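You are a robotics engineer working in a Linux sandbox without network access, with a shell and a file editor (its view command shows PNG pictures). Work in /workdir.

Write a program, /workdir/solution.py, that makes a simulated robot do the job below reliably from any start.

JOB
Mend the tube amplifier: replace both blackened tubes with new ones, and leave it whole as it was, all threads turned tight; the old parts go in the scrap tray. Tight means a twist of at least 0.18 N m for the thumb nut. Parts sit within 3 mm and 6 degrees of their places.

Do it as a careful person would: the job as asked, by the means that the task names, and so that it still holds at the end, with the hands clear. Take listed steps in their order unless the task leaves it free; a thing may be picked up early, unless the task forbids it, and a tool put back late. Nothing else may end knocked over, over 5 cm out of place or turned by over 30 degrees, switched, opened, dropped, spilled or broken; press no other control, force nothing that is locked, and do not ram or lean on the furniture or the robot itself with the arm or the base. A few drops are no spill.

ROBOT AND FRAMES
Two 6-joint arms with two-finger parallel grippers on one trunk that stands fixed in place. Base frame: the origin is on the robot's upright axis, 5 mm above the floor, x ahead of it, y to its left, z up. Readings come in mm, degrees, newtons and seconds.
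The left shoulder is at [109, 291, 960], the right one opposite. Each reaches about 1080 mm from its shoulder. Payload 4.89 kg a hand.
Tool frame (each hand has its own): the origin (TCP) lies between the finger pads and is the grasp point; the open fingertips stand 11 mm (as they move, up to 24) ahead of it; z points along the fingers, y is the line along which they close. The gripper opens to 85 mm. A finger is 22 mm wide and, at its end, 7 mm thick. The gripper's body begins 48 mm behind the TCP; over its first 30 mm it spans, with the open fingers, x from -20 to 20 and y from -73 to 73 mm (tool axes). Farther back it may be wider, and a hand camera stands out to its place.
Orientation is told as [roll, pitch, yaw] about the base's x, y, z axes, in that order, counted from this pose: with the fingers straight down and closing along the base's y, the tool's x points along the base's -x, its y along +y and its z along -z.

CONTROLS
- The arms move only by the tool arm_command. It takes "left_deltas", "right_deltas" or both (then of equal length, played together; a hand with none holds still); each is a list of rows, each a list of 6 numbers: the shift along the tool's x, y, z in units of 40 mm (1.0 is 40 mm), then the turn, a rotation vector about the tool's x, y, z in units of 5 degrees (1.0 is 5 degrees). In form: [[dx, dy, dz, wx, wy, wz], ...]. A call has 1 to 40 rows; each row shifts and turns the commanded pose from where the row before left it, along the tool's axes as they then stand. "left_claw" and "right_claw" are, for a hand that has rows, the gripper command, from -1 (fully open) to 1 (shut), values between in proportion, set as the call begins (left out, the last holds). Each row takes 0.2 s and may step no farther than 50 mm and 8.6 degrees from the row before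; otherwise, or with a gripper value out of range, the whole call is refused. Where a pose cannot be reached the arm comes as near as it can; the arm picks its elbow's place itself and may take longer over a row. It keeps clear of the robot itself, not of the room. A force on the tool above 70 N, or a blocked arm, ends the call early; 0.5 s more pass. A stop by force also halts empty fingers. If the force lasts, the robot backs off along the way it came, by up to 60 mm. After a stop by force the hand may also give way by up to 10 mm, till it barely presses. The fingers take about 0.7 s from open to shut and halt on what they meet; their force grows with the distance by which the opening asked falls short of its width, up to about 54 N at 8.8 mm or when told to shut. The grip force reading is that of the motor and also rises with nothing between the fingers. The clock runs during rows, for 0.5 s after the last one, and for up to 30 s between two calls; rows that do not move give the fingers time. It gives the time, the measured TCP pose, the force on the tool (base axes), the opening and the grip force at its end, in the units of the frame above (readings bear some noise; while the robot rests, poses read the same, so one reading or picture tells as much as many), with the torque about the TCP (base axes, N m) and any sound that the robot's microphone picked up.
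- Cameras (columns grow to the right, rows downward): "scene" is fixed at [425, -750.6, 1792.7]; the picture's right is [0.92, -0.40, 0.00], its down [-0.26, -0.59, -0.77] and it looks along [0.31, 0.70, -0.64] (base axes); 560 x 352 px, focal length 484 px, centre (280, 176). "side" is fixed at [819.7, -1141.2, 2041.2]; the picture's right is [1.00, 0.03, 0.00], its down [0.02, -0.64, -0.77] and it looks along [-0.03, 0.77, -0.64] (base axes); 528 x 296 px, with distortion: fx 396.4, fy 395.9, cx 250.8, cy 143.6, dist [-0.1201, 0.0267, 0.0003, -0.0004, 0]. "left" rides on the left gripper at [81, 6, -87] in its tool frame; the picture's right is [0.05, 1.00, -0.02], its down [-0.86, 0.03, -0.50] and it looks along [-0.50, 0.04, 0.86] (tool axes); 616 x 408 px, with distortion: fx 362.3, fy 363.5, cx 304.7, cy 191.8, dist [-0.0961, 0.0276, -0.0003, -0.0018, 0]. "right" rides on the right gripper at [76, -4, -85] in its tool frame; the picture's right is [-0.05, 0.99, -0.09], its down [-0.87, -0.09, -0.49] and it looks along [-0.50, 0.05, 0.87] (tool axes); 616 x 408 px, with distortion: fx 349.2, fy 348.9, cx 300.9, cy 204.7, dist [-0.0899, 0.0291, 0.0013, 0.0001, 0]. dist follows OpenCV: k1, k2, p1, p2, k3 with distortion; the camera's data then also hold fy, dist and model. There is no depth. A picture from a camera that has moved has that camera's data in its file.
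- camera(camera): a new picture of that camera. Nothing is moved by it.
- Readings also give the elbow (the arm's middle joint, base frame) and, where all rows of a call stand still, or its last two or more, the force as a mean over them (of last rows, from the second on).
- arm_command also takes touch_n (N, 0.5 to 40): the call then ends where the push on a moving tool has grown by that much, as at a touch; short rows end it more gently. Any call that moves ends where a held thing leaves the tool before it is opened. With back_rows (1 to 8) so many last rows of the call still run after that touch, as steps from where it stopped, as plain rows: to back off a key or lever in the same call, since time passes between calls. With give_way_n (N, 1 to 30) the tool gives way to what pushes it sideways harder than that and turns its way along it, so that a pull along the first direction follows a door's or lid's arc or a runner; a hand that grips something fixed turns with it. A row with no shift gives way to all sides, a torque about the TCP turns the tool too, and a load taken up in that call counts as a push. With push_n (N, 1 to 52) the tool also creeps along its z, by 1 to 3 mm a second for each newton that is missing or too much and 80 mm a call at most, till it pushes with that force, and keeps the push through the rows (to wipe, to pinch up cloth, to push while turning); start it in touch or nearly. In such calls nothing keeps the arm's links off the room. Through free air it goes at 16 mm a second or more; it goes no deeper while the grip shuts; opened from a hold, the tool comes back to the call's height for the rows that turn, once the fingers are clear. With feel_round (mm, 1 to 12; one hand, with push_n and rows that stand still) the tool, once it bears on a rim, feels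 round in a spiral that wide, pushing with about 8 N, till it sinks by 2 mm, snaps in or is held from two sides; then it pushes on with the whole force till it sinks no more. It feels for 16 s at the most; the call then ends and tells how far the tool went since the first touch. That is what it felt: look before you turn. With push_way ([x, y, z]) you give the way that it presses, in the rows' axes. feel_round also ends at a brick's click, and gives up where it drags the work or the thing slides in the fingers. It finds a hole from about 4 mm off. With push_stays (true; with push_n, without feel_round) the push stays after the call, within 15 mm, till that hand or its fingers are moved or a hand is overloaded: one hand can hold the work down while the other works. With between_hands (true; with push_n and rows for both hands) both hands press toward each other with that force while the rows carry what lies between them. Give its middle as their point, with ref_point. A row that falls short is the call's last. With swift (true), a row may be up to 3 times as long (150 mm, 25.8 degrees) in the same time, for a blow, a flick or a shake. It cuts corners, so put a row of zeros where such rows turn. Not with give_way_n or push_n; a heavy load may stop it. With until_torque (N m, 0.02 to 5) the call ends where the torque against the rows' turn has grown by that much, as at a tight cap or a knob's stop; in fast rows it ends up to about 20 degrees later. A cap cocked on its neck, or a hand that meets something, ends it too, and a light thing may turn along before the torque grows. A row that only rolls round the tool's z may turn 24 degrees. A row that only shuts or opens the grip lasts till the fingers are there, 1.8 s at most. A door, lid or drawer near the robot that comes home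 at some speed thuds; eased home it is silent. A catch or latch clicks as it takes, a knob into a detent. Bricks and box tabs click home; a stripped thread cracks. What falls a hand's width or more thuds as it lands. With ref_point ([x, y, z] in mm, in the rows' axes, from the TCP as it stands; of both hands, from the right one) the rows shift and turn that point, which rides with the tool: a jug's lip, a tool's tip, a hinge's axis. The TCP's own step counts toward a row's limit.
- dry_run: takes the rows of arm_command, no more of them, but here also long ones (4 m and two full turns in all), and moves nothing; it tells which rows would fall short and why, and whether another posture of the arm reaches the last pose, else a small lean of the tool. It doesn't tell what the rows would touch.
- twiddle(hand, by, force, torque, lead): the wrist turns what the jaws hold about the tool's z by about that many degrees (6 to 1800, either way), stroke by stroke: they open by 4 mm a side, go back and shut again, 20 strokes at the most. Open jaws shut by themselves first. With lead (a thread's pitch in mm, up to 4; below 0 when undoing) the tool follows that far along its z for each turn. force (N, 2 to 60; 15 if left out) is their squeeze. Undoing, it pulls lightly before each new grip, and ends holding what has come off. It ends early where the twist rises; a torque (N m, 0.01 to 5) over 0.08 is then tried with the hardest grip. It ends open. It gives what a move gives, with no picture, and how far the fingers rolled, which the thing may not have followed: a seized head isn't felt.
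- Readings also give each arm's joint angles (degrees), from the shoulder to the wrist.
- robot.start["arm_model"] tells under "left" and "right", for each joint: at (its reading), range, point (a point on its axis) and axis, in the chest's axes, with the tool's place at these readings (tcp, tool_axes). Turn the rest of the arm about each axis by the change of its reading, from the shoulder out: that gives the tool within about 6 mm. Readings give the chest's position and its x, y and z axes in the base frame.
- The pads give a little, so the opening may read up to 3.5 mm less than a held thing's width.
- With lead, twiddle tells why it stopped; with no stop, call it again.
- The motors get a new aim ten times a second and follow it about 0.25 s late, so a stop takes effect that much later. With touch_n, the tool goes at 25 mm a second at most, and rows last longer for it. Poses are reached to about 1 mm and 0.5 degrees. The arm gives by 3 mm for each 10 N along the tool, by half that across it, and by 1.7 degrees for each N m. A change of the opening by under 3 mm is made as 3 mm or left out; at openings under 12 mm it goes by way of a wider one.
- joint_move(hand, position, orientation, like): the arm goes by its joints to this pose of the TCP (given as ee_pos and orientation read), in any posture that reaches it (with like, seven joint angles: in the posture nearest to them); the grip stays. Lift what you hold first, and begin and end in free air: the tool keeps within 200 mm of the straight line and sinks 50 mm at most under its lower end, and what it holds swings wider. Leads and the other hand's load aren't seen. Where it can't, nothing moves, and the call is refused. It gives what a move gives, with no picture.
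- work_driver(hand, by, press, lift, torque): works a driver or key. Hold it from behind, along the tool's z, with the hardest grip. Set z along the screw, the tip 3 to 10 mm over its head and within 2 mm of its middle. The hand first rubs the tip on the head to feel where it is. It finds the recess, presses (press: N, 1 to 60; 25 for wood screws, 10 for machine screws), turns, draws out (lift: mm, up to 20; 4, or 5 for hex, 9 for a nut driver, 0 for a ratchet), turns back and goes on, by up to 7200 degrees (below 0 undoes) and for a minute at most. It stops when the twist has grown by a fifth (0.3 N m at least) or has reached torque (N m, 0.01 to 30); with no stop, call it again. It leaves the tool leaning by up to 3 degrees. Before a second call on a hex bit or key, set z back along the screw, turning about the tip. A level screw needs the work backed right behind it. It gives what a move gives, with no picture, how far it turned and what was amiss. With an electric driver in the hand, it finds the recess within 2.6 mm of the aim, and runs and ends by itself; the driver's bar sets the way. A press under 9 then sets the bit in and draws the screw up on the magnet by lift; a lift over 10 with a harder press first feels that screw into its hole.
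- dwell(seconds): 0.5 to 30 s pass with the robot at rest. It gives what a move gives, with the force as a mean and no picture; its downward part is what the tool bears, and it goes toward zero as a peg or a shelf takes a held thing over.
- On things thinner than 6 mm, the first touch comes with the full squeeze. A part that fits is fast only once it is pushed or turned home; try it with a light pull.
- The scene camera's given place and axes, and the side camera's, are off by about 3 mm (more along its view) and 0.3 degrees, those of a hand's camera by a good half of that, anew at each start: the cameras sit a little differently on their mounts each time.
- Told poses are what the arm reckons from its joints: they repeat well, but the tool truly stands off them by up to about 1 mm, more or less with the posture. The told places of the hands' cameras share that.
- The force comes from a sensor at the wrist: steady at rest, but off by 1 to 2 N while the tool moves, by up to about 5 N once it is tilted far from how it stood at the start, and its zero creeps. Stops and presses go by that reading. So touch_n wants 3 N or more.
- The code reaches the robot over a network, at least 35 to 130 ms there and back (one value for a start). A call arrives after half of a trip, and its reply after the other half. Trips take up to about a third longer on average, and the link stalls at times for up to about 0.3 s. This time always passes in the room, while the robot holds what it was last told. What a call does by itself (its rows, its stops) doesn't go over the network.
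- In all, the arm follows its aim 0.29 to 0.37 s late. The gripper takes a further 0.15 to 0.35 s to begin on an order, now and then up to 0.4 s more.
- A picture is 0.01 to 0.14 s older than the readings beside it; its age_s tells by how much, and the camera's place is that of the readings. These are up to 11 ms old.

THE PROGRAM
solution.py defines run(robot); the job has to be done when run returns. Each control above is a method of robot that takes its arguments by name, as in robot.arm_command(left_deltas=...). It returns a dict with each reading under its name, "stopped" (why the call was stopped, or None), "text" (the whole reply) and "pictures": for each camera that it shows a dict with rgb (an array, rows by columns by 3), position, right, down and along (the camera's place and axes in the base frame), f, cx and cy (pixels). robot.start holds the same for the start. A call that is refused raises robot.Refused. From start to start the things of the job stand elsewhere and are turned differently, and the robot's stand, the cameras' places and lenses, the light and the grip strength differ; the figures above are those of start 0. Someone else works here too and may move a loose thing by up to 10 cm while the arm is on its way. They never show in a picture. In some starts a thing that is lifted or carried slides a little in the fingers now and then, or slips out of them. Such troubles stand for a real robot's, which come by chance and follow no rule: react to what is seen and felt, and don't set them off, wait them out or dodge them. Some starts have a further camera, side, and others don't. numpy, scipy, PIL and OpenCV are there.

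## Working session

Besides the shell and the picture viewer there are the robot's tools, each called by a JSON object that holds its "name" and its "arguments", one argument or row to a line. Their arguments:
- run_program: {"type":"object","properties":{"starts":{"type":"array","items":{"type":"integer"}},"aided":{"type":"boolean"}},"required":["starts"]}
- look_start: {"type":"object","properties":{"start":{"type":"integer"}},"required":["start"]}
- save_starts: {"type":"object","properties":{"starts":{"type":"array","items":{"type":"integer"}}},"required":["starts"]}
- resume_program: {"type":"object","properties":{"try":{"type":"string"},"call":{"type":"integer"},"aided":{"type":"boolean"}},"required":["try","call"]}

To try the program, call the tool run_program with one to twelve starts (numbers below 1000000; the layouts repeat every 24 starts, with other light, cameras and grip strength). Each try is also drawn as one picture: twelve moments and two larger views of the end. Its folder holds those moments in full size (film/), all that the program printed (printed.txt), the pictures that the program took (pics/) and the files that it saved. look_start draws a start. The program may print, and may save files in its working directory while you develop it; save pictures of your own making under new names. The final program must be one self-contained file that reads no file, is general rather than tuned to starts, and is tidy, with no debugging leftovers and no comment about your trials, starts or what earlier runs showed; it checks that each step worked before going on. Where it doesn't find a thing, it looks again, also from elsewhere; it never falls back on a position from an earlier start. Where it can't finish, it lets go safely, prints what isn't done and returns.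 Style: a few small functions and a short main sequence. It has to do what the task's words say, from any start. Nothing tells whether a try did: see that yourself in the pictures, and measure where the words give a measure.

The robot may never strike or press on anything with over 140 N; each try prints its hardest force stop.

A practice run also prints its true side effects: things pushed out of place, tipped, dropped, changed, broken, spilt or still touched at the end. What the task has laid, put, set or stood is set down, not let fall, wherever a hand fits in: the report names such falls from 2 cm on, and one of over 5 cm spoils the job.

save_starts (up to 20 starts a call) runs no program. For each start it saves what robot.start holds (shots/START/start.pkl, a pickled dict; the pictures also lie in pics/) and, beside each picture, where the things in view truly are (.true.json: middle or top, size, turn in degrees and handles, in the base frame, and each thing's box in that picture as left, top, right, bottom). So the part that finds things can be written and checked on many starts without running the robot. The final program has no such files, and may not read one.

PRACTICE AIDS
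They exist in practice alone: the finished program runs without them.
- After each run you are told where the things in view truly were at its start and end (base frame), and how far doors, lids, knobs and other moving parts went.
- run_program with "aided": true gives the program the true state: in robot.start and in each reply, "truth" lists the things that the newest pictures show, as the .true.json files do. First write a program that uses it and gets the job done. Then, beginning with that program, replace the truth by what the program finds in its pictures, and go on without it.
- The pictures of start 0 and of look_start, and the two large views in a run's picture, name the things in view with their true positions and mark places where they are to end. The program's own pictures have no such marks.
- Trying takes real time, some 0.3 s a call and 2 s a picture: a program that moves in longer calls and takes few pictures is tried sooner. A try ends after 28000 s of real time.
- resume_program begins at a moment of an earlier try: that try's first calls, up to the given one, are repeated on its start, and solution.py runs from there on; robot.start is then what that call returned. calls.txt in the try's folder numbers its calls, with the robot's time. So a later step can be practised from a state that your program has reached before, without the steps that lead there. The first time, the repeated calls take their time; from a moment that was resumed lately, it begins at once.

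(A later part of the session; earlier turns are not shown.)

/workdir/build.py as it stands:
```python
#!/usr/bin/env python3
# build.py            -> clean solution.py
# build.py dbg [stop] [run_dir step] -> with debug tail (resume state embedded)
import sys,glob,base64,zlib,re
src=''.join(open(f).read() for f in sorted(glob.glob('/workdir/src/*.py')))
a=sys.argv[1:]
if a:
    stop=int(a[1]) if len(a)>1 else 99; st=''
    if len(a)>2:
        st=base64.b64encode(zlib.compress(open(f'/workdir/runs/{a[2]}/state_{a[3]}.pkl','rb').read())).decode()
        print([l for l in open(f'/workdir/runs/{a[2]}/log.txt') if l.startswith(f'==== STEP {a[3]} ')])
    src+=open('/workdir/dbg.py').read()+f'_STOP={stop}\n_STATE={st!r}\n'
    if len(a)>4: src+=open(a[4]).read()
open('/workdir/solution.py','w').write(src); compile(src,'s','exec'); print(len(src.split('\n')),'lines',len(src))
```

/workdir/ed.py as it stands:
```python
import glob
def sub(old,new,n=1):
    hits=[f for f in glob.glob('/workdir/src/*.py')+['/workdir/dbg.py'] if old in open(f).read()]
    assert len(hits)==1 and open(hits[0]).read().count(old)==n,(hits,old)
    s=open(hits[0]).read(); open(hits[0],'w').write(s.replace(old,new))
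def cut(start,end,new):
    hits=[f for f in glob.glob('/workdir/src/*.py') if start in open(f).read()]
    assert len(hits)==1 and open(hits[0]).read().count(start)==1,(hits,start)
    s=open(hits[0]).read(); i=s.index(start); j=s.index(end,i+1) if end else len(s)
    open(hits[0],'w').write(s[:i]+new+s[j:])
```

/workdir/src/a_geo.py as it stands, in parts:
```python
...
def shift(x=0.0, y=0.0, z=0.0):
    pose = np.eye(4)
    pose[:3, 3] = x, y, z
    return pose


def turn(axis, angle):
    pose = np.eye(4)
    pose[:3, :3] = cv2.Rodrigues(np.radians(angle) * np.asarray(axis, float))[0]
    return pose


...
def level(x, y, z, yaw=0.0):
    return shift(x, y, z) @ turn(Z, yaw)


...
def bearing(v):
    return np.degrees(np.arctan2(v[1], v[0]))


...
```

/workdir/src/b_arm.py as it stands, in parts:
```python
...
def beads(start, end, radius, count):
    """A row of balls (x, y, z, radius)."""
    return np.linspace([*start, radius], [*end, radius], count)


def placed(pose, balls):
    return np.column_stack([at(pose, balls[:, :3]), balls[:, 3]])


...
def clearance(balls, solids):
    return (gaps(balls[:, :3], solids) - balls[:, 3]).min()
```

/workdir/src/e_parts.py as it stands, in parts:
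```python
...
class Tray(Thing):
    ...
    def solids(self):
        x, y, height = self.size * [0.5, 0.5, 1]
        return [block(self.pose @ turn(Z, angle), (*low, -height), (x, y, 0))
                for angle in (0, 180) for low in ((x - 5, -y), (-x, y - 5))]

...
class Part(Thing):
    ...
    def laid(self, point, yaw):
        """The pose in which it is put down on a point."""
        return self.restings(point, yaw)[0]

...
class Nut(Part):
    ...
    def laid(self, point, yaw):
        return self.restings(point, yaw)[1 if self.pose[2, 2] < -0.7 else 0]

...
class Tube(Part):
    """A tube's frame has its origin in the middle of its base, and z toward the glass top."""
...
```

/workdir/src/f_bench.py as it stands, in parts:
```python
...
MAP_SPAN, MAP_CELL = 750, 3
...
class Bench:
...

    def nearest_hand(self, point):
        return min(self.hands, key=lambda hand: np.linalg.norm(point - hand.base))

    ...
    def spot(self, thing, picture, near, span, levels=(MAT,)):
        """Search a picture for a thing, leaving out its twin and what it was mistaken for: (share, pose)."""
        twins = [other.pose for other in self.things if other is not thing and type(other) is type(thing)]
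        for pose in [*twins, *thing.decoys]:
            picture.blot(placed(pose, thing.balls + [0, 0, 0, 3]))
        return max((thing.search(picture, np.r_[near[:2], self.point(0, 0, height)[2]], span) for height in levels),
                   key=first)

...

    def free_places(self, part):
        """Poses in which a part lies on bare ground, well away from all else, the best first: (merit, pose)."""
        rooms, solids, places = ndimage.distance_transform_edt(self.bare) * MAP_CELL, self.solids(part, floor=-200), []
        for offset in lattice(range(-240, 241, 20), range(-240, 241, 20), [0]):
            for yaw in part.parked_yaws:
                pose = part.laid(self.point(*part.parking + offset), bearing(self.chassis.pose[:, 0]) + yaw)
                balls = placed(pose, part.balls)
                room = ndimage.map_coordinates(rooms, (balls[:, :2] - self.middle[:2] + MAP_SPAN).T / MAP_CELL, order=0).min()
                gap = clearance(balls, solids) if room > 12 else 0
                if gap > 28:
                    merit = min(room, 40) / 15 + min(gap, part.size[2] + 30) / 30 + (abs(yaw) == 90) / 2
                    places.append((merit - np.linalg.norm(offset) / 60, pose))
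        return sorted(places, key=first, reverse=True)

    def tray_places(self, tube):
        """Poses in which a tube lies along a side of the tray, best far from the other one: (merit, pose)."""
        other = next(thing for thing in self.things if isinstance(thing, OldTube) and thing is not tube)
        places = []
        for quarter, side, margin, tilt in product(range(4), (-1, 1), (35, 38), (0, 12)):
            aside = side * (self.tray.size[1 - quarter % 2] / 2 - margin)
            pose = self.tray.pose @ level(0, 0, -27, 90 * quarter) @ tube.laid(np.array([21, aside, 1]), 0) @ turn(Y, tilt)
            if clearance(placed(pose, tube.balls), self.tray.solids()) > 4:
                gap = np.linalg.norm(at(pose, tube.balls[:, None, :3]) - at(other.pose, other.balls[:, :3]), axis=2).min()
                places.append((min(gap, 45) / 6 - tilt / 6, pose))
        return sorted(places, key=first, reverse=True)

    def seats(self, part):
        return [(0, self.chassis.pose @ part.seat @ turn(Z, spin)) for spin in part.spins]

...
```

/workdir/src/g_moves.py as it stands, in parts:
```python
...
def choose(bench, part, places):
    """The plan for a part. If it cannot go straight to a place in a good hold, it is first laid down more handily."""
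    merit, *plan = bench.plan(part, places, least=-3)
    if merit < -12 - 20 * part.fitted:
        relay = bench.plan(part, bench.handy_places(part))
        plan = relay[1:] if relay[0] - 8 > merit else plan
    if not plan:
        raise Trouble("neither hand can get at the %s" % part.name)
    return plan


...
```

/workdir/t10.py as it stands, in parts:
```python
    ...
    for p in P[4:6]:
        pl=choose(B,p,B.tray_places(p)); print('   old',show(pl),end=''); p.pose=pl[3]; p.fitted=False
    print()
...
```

```bash
cd /workdir && python - <<'E'
from ed import *
cut("    def free_places","    def seats",'''    def free_places(self, part):
        """Poses in which a part lies on bare ground, well away from all else, the best first: (merit, pose)."""
        rooms, solids = ndimage.distance_transform_edt(self.bare) * MAP_CELL, self.solids(part, floor=-200)
        wish, places = self.point(*part.parking), []
        for cell in np.argwhere(rooms[::6, ::6] > 20) * 6:
            point = np.r_[cell * MAP_CELL - MAP_SPAN + self.middle[:2], wish[2]]
            for yaw in part.parked_yaws if np.linalg.norm(point - self.nearest_hand(point).base) < 1060 else ():
                pose = part.laid(point, bearing(self.chassis.pose[:, 0]) + yaw)
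                balls = placed(pose, part.balls)
                room = ndimage.map_coordinates(rooms, (cell + (balls[:, :2] - point[:2]) / MAP_CELL).T, order=0).min()
                gap = clearance(balls, solids) if room > 9 else 0
                if gap > 20:
                    merit = -35 / min(room, 40) - 100 / min(gap, part.size[2] + 30) + (abs(yaw) == 90) / 2
                    places.append((merit - np.linalg.norm(point - wish) / 60, pose))
        return sorted(places, key=first, reverse=True)

    def tray_places(self, tube):
        """Poses in which a tube lies along a side of the tray, best far from the other one: (merit, pose)."""
        other, places = self.twins(tube)[0], []
        for quarter, side, margin, tilt in product(range(4), (-1, 1), (35, 39, 43), (0, 12)):
            aside = side * (self.tray.size[1 - quarter % 2] / 2 - margin)
            pose = self.tray.pose @ level(0, 0, -27, 90 * quarter) @ tube.laid(np.array([21, aside, 1]), 0) @ turn(Y, tilt)
            balls = placed(pose, tube.balls)
            if clearance(balls, self.tray.solids()) > 4:
                places.append((min(clearance(balls, Tube.solids(other)), 15) / 5 - tilt / 6 - margin / 5, pose))
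        return sorted(places, key=first, reverse=True)

''')
sub('''        twins = [other.pose for other in self.things if other is not thing and type(other) is type(thing)]
        for pose in [*twins, *thing.decoys]:''','''        for pose in [*(twin.pose for twin in self.twins(thing)), *thing.decoys]:''')
sub('''    def nearest_hand(self''','''    def twins(self, thing):
        return [other for other in self.things if other is not thing and type(other) is type(thing)]

    def nearest_hand(self''')
E
sed -i "s/print('   old',show(pl),end='')/print('   old',show(pl),at(inv(B.tray.pose)@pl[3],[0,0,21]).astype(int),end='')/" t10.py
python t10.py 016_start{0,1,9,10,12,15,16} 015_start6 013_start{14,19}
```

```text
016_start0: t[-54 303]a0 t[ 14 283]a0 c[ 25 448]a0 r[-17 236]a0 3
   old l a50 r0 h38 [-25  44]>[-24  32] az-104 g6,6 [ -9   0 -10]   old l a30 r0 h37 [-3 29]>[-31  38] az-104 g16,3 [13  0 -6]
   new [958 -26] | l a55 r10 h26 [30 20]>[35 45] az-150 g11,6 4
   new [838  67] | l a30 r0 h37 [26 13]>[  6 -29] az90 g38,13 5
016_start1: t[-54 270]a0 t[-124  255]a0 c[-18 444]a0 r[129 274]a0 3
   old l a50 r0 h37 [ 3 49]>[-7 39] az-91 g12,6 [  0  10 -11]   old l a40 r0 h37 [-25 -31]>[-5 37] az-91 g10,3 [  0 -14  -7]
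   new [900 367] | l a55 r10 h40 [-4 35]>[54  8] az-150 g19,6 4
   new [860   0] | l a120 r0 h40 [23 16]>[  1 -29] az90 g23,28[686  19] | l a55 r0 h37 [-15  31]>[ 2 54] az-90 g28,12 8
016_start9: t[-73 278]a0 t[ -1 276]a0 c[-13 438]a0 r[161 306]a0 3
   old r a60 r0 h38 [ 28 -55]>[20 22] az160 g13,6 [  9   0 -10]   old r a30 r0 h37 [28 -9]>[34 36] az160 g8,2 [-13   0  -6]
   new [938  29] | l a65 r-10 h25 [  2 -25]>[56 39] az-150 g1,6 8
   new [865 -55] | r a65 r-0 h23 [-1 23]>[ 32 -59] az-90 g3,12 8
016_start10: t[-80 283]a0 t[ -5 282]a0 c[-74 414]a0 r[-49 234]a0 2
   old r a50 r0 h38 [ 41 -31]>[28 29] az-180 g6,6 [  9   0 -10]   old l a60 r0 h38 [58 18]>[-17   0] az0 g3,3 [-13   0  -6]
   new [ 790 -153] | r a120 r0 h42 [-24 -18]>[-18  23] az90 g22,28[679 -91] | l a45 r-10 h42 [-20  41]>[-22 -39] az90 g28,12 7
   new [942  48] | l a55 r10 h41 [  0 -35]>[-5 54] az-90 g7,13 7
016_start12: t[-79 277]a0 t[ -7 276]a0 c[-22 456]a0 r[155 327]a0 3
   old l a50 r0 h39 [-17  47]>[-5 39] az-113 g11,5 [  0  13 -10]   old l a30 r0 h37 [ 8 28]>[-9 47] az-113 g17,2 [  0 -17  -6]
   new [918 137] | l a55 r-0 h39 [32 -9]>[49 28] az-150 g8,3 5
   new [852  32] | l a65 r10 h41 [-12 -24]>[-33  59] az-90 g10,14 5
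016_start15: t[-70 291]a0 t[-142  277]a0 c[-122  446]a28 r[-23 234]a0 2
   old l a60 r0 h39 [21 57]>[-19 -23] az67 g13,6 [  0   8 -10]   old l a30 r0 h37 [22 20]>[-35 -34] az67 g17,2 [  0 -12  -6]
   new [908  46] | l a120 r0 h43 [20 20]>[ -3 -29] az90 g14,28[659 -29] | l a35 r0 h38 [-25  50]>[26 24] az-110 g27,10 6
   new [990 279] | l a45 r0 h39 [11 44]>[15 42] az-90 g7,7 6
016_start16: t[-65 308]a0 t[  7 294]a0 c[ -2 456]a0 r[ -7 239]a0 3
   old l a50 r0 h39 [-12  48]>[ 0 39] az-126 g6,6 [  0 -13 -10]   old l a30 r0 h37 [ 3 29]>[-1 47] az-126 g17,2 [ 0 17 -6]
   new [899 -12] | l a65 r-0 h-2 [24 -8]>[ 11 -22] az90 g5,28[ 781 -253] | l a45 r10 h42 [ 27 -38]>[ -8 -44] az90 g25,12 8
   new [891 -75] | r a55 r10 h0 [ 10 -34]>[-10  33] az90 g2,32[ 781 -271] | r a55 r0 h39 [-12  32]>[ 23 -51] az-90 g28,12 12
015_start6: t[-70 275]a0 t[  0 262]a0 c[-18 449]a0 r[127 256]a0 4
   old l a60 r0 h38 [-29  54]>[-20 -22] az41 g13,6 [  0   9 -11]   old l a30 r0 h37 [ 7 29]>[-37 -32] az41 g16,3 [  0 -13  -6]
   new [851 296] | l a75 r-10 h39 [-19  11]>[65 51] az-140 g19,3 5
   new [828  96] | l a55 r0 h38 [ -3 -31]>[-23  51] az-90 g15,12 6
013_start14: t[-60 307]a0 t[-129  287]a0 c[-12 469]a15 r[-23 242]a0 3
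   old l a50 r0 h38 [ 3 49]>[-16 -37] az91 g11,6 [  0  13 -10]   old l a30 r0 h37 [17 24]>[-11  46] az-89 g17,2 [  0 -17  -6]
   new [846  67] | l a120 r-30 h36 [17 36]>[  1 -29] az90 g4,39[690 -16] | l a45 r0 h38 [-22  40]>[-28 -36] az90 g28,8 8
   new [1081  343] | l a120 r-30 h-4 [ 21 -37]>[  0 -29] az90 g5,39[690 -16] | l a55 r0 h39 [-14  32]>[ 2 54] az-90 g28,12 11
013_start19: t[-19 300]a0 t[-12 236]a0 c[ 38 452]a0 r[ 84 267]a0 2
   old l a50 r0 h37 [-35  38]>[-36 -18] az-2 g12,6 [  0 -11 -11]   old l a40 r0 h37 [  3 -39]>[-34 -16] az-2 g9,3 [ 0 15 -6]
   new [863  -8] | l a45 r0 h37 [43 11]>[  2 -44] az90 g16,11 4
   new [901 252] | l a89 r0 h39 [-3  0]>[0 0] az180 g22,28[942  80] | l a55 r0 h38 [24 25]>[-40  40] az-90 g28,12 7
```

View /workdir/v/a.png

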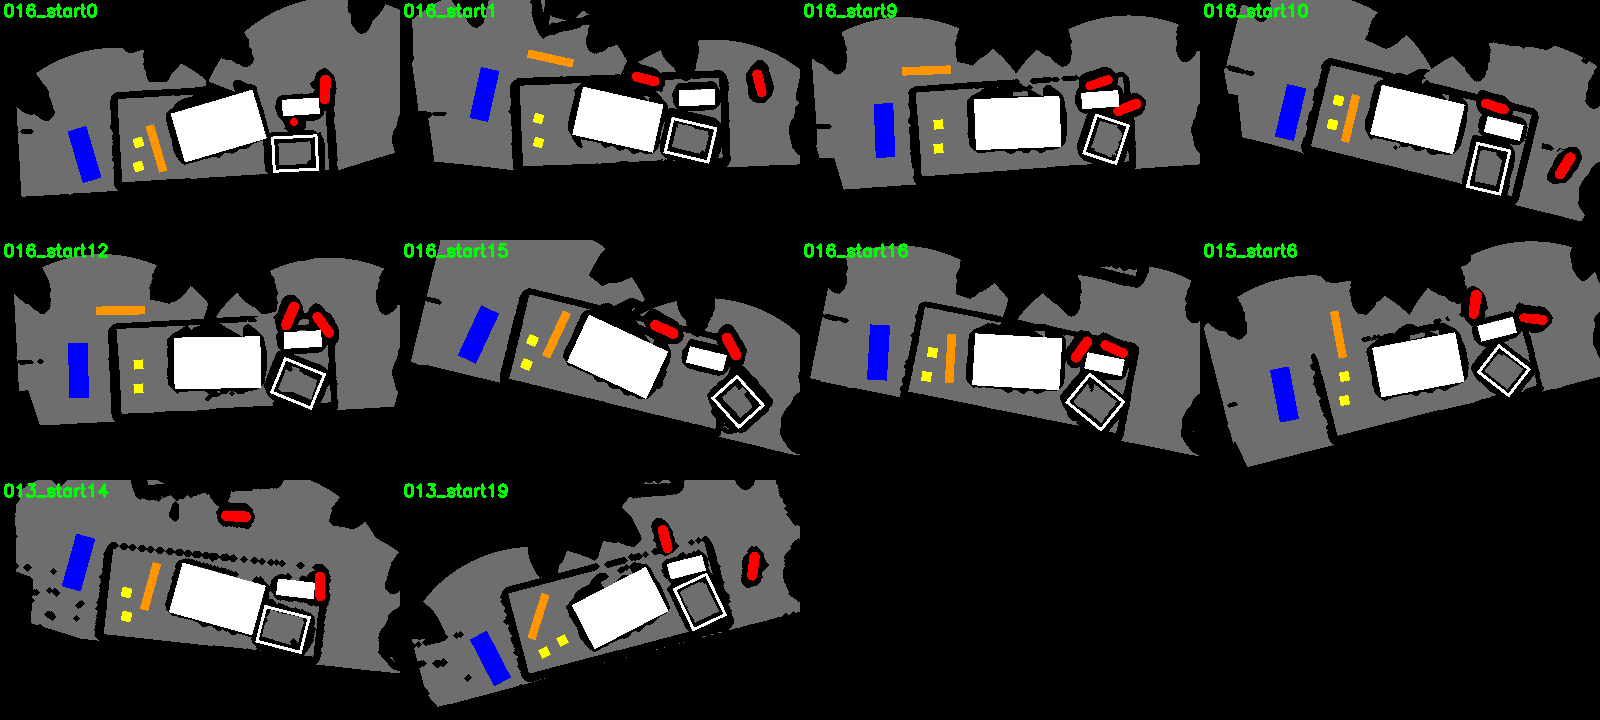

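```bash
cd /workdir
python - <<'E'
from ed import *
cut("    def tray_places","    def seats",'''    def tray_places(self, tube):
        """Poses for a tube along a side of the tray, best those from which it has least far to settle: (merit, pose)."""
        other, places = Tube.solids(self.twins(tube)[0]), []
        held = np.vstack([tube.balls, beads((0, -22, tube.GRIP), (0, 22, tube.GRIP), 13, 2)])
        for quarter, side, margin, tilt in product(range(4), (-1, 1), (36, 39, 43), (0, 12, 24)):
            aside = self.tray.size[1 - quarter % 2] / 2 - margin
            pose = (self.tray.pose @ level(0, 0, -27, 90 * quarter)
                    @ tube.laid(np.array([21, side * aside, 1]), 0) @ turn(Y, tilt))
            if clearance(placed(pose, tube.balls), self.tray.solids()) > 3:
                lift = sum(3 for z in range(0, 30, 3) if clearance(placed(shift(z=z) @ pose, held), other) < 0)
                places.append(((aside - 2 * lift - 0.8 * tilt) / 6, pose))
        return sorted(places, key=first, reverse=True)

''')
sub("((x - 5, -y), (-x, y - 5))","((x - 4, -y), (-x, y - 4))")
sub("merit < -12 - 20","merit < -9 - 20")
sub("relay[0] - 8","relay[0] - 6")
E
python t10.py 016_start{0,5,9,12} | grep -v start; ./build.py dbg 8
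```

```text
   old l a40 r0 h38 [-22  33]>[34 16] az166 g7,8 [  0 -24  -6]   old l a30 r0 h37 [-3 29]>[45 18] az166 g16,3 [ 0 28 -6]
   new [958 -26] | l a55 r10 h26 [30 20]>[35 45] az-150 g11,6 4
   new [838  67] | l a30 r0 h37 [26 13]>[  6 -29] az90 g38,13 5
   old l a60 r0 h39 [-34  52]>[-29  -6] az-5 g13,7 [-18   0 -10]   old l a30 r0 h37 [ 4 29]>[-35  -6] az-5 g17,4 [22  1 -2]
   new [819 -64] | l a45 r0 h38 [39 22]>[-12 -43] az90 g17,8 4
   new [843 139] | l a75 r10 h26 [ 4 16]>[ 5 13] az-150 g0,36[ 728 -145] | l a55 r0 h38 [10 33]>[-28  49] az-90 g28,12 8
   old l a60 r0 h38 [-32  53]>[-6 29] az-110 g13,7 [  0  18 -10]   old l a40 r0 h38 [ -8 -39]>[-4 25] az-110 g7,2 [  1 -25  -2]
   new [938  29] | l a65 r-10 h25 [  2 -25]>[56 39] az-150 g1,6 7
   new [865 -55] | r a65 r-0 h23 [-1 23]>[ 32 -59] az-90 g3,12 7
   old l a60 r0 h39 [-26  55]>[-29   4] az-23 g13,7 [ 22   0 -10]   old l a30 r0 h37 [ 8 28]>[-35   2] az-23 g17,4 [-26   1  -2]
   new [918 137] | l a55 r-0 h39 [32 -9]>[49 28] az-150 g8,3 5
   new [852  32] | l a120 r-0 h43 [16 24]>[-27 -12] az0 g6,28[733 -64] | l a55 r0 h39 [29 19]>[-21  51] az-90 g28,12 8
1427 lines 69111
```

```bash
cd /workdir && wc -l src/* solution.py && ls runs | tail -30
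```

```text
    94 src/a_geo.py
    96 src/b_arm.py
   206 src/c_pic.py
   167 src/d_hand.py
   339 src/e_parts.py
   232 src/f_bench.py
   130 src/g_moves.py
    80 src/z_main.py
  1426 solution.py
  2770 total
010_start5
010_start6
010_start9
011_start0
012_start0
013_start10
013_start11
013_start13
013_start14
013_start15
013_start19
013_start2
013_start4
014_start0
015_start0
015_start6
016_start0
016_start1
016_start10
016_start11
016_start12
016_start13
016_start15
016_start16
016_start2
016_start4
016_start5
016_start9
017_start0
018_start6
```

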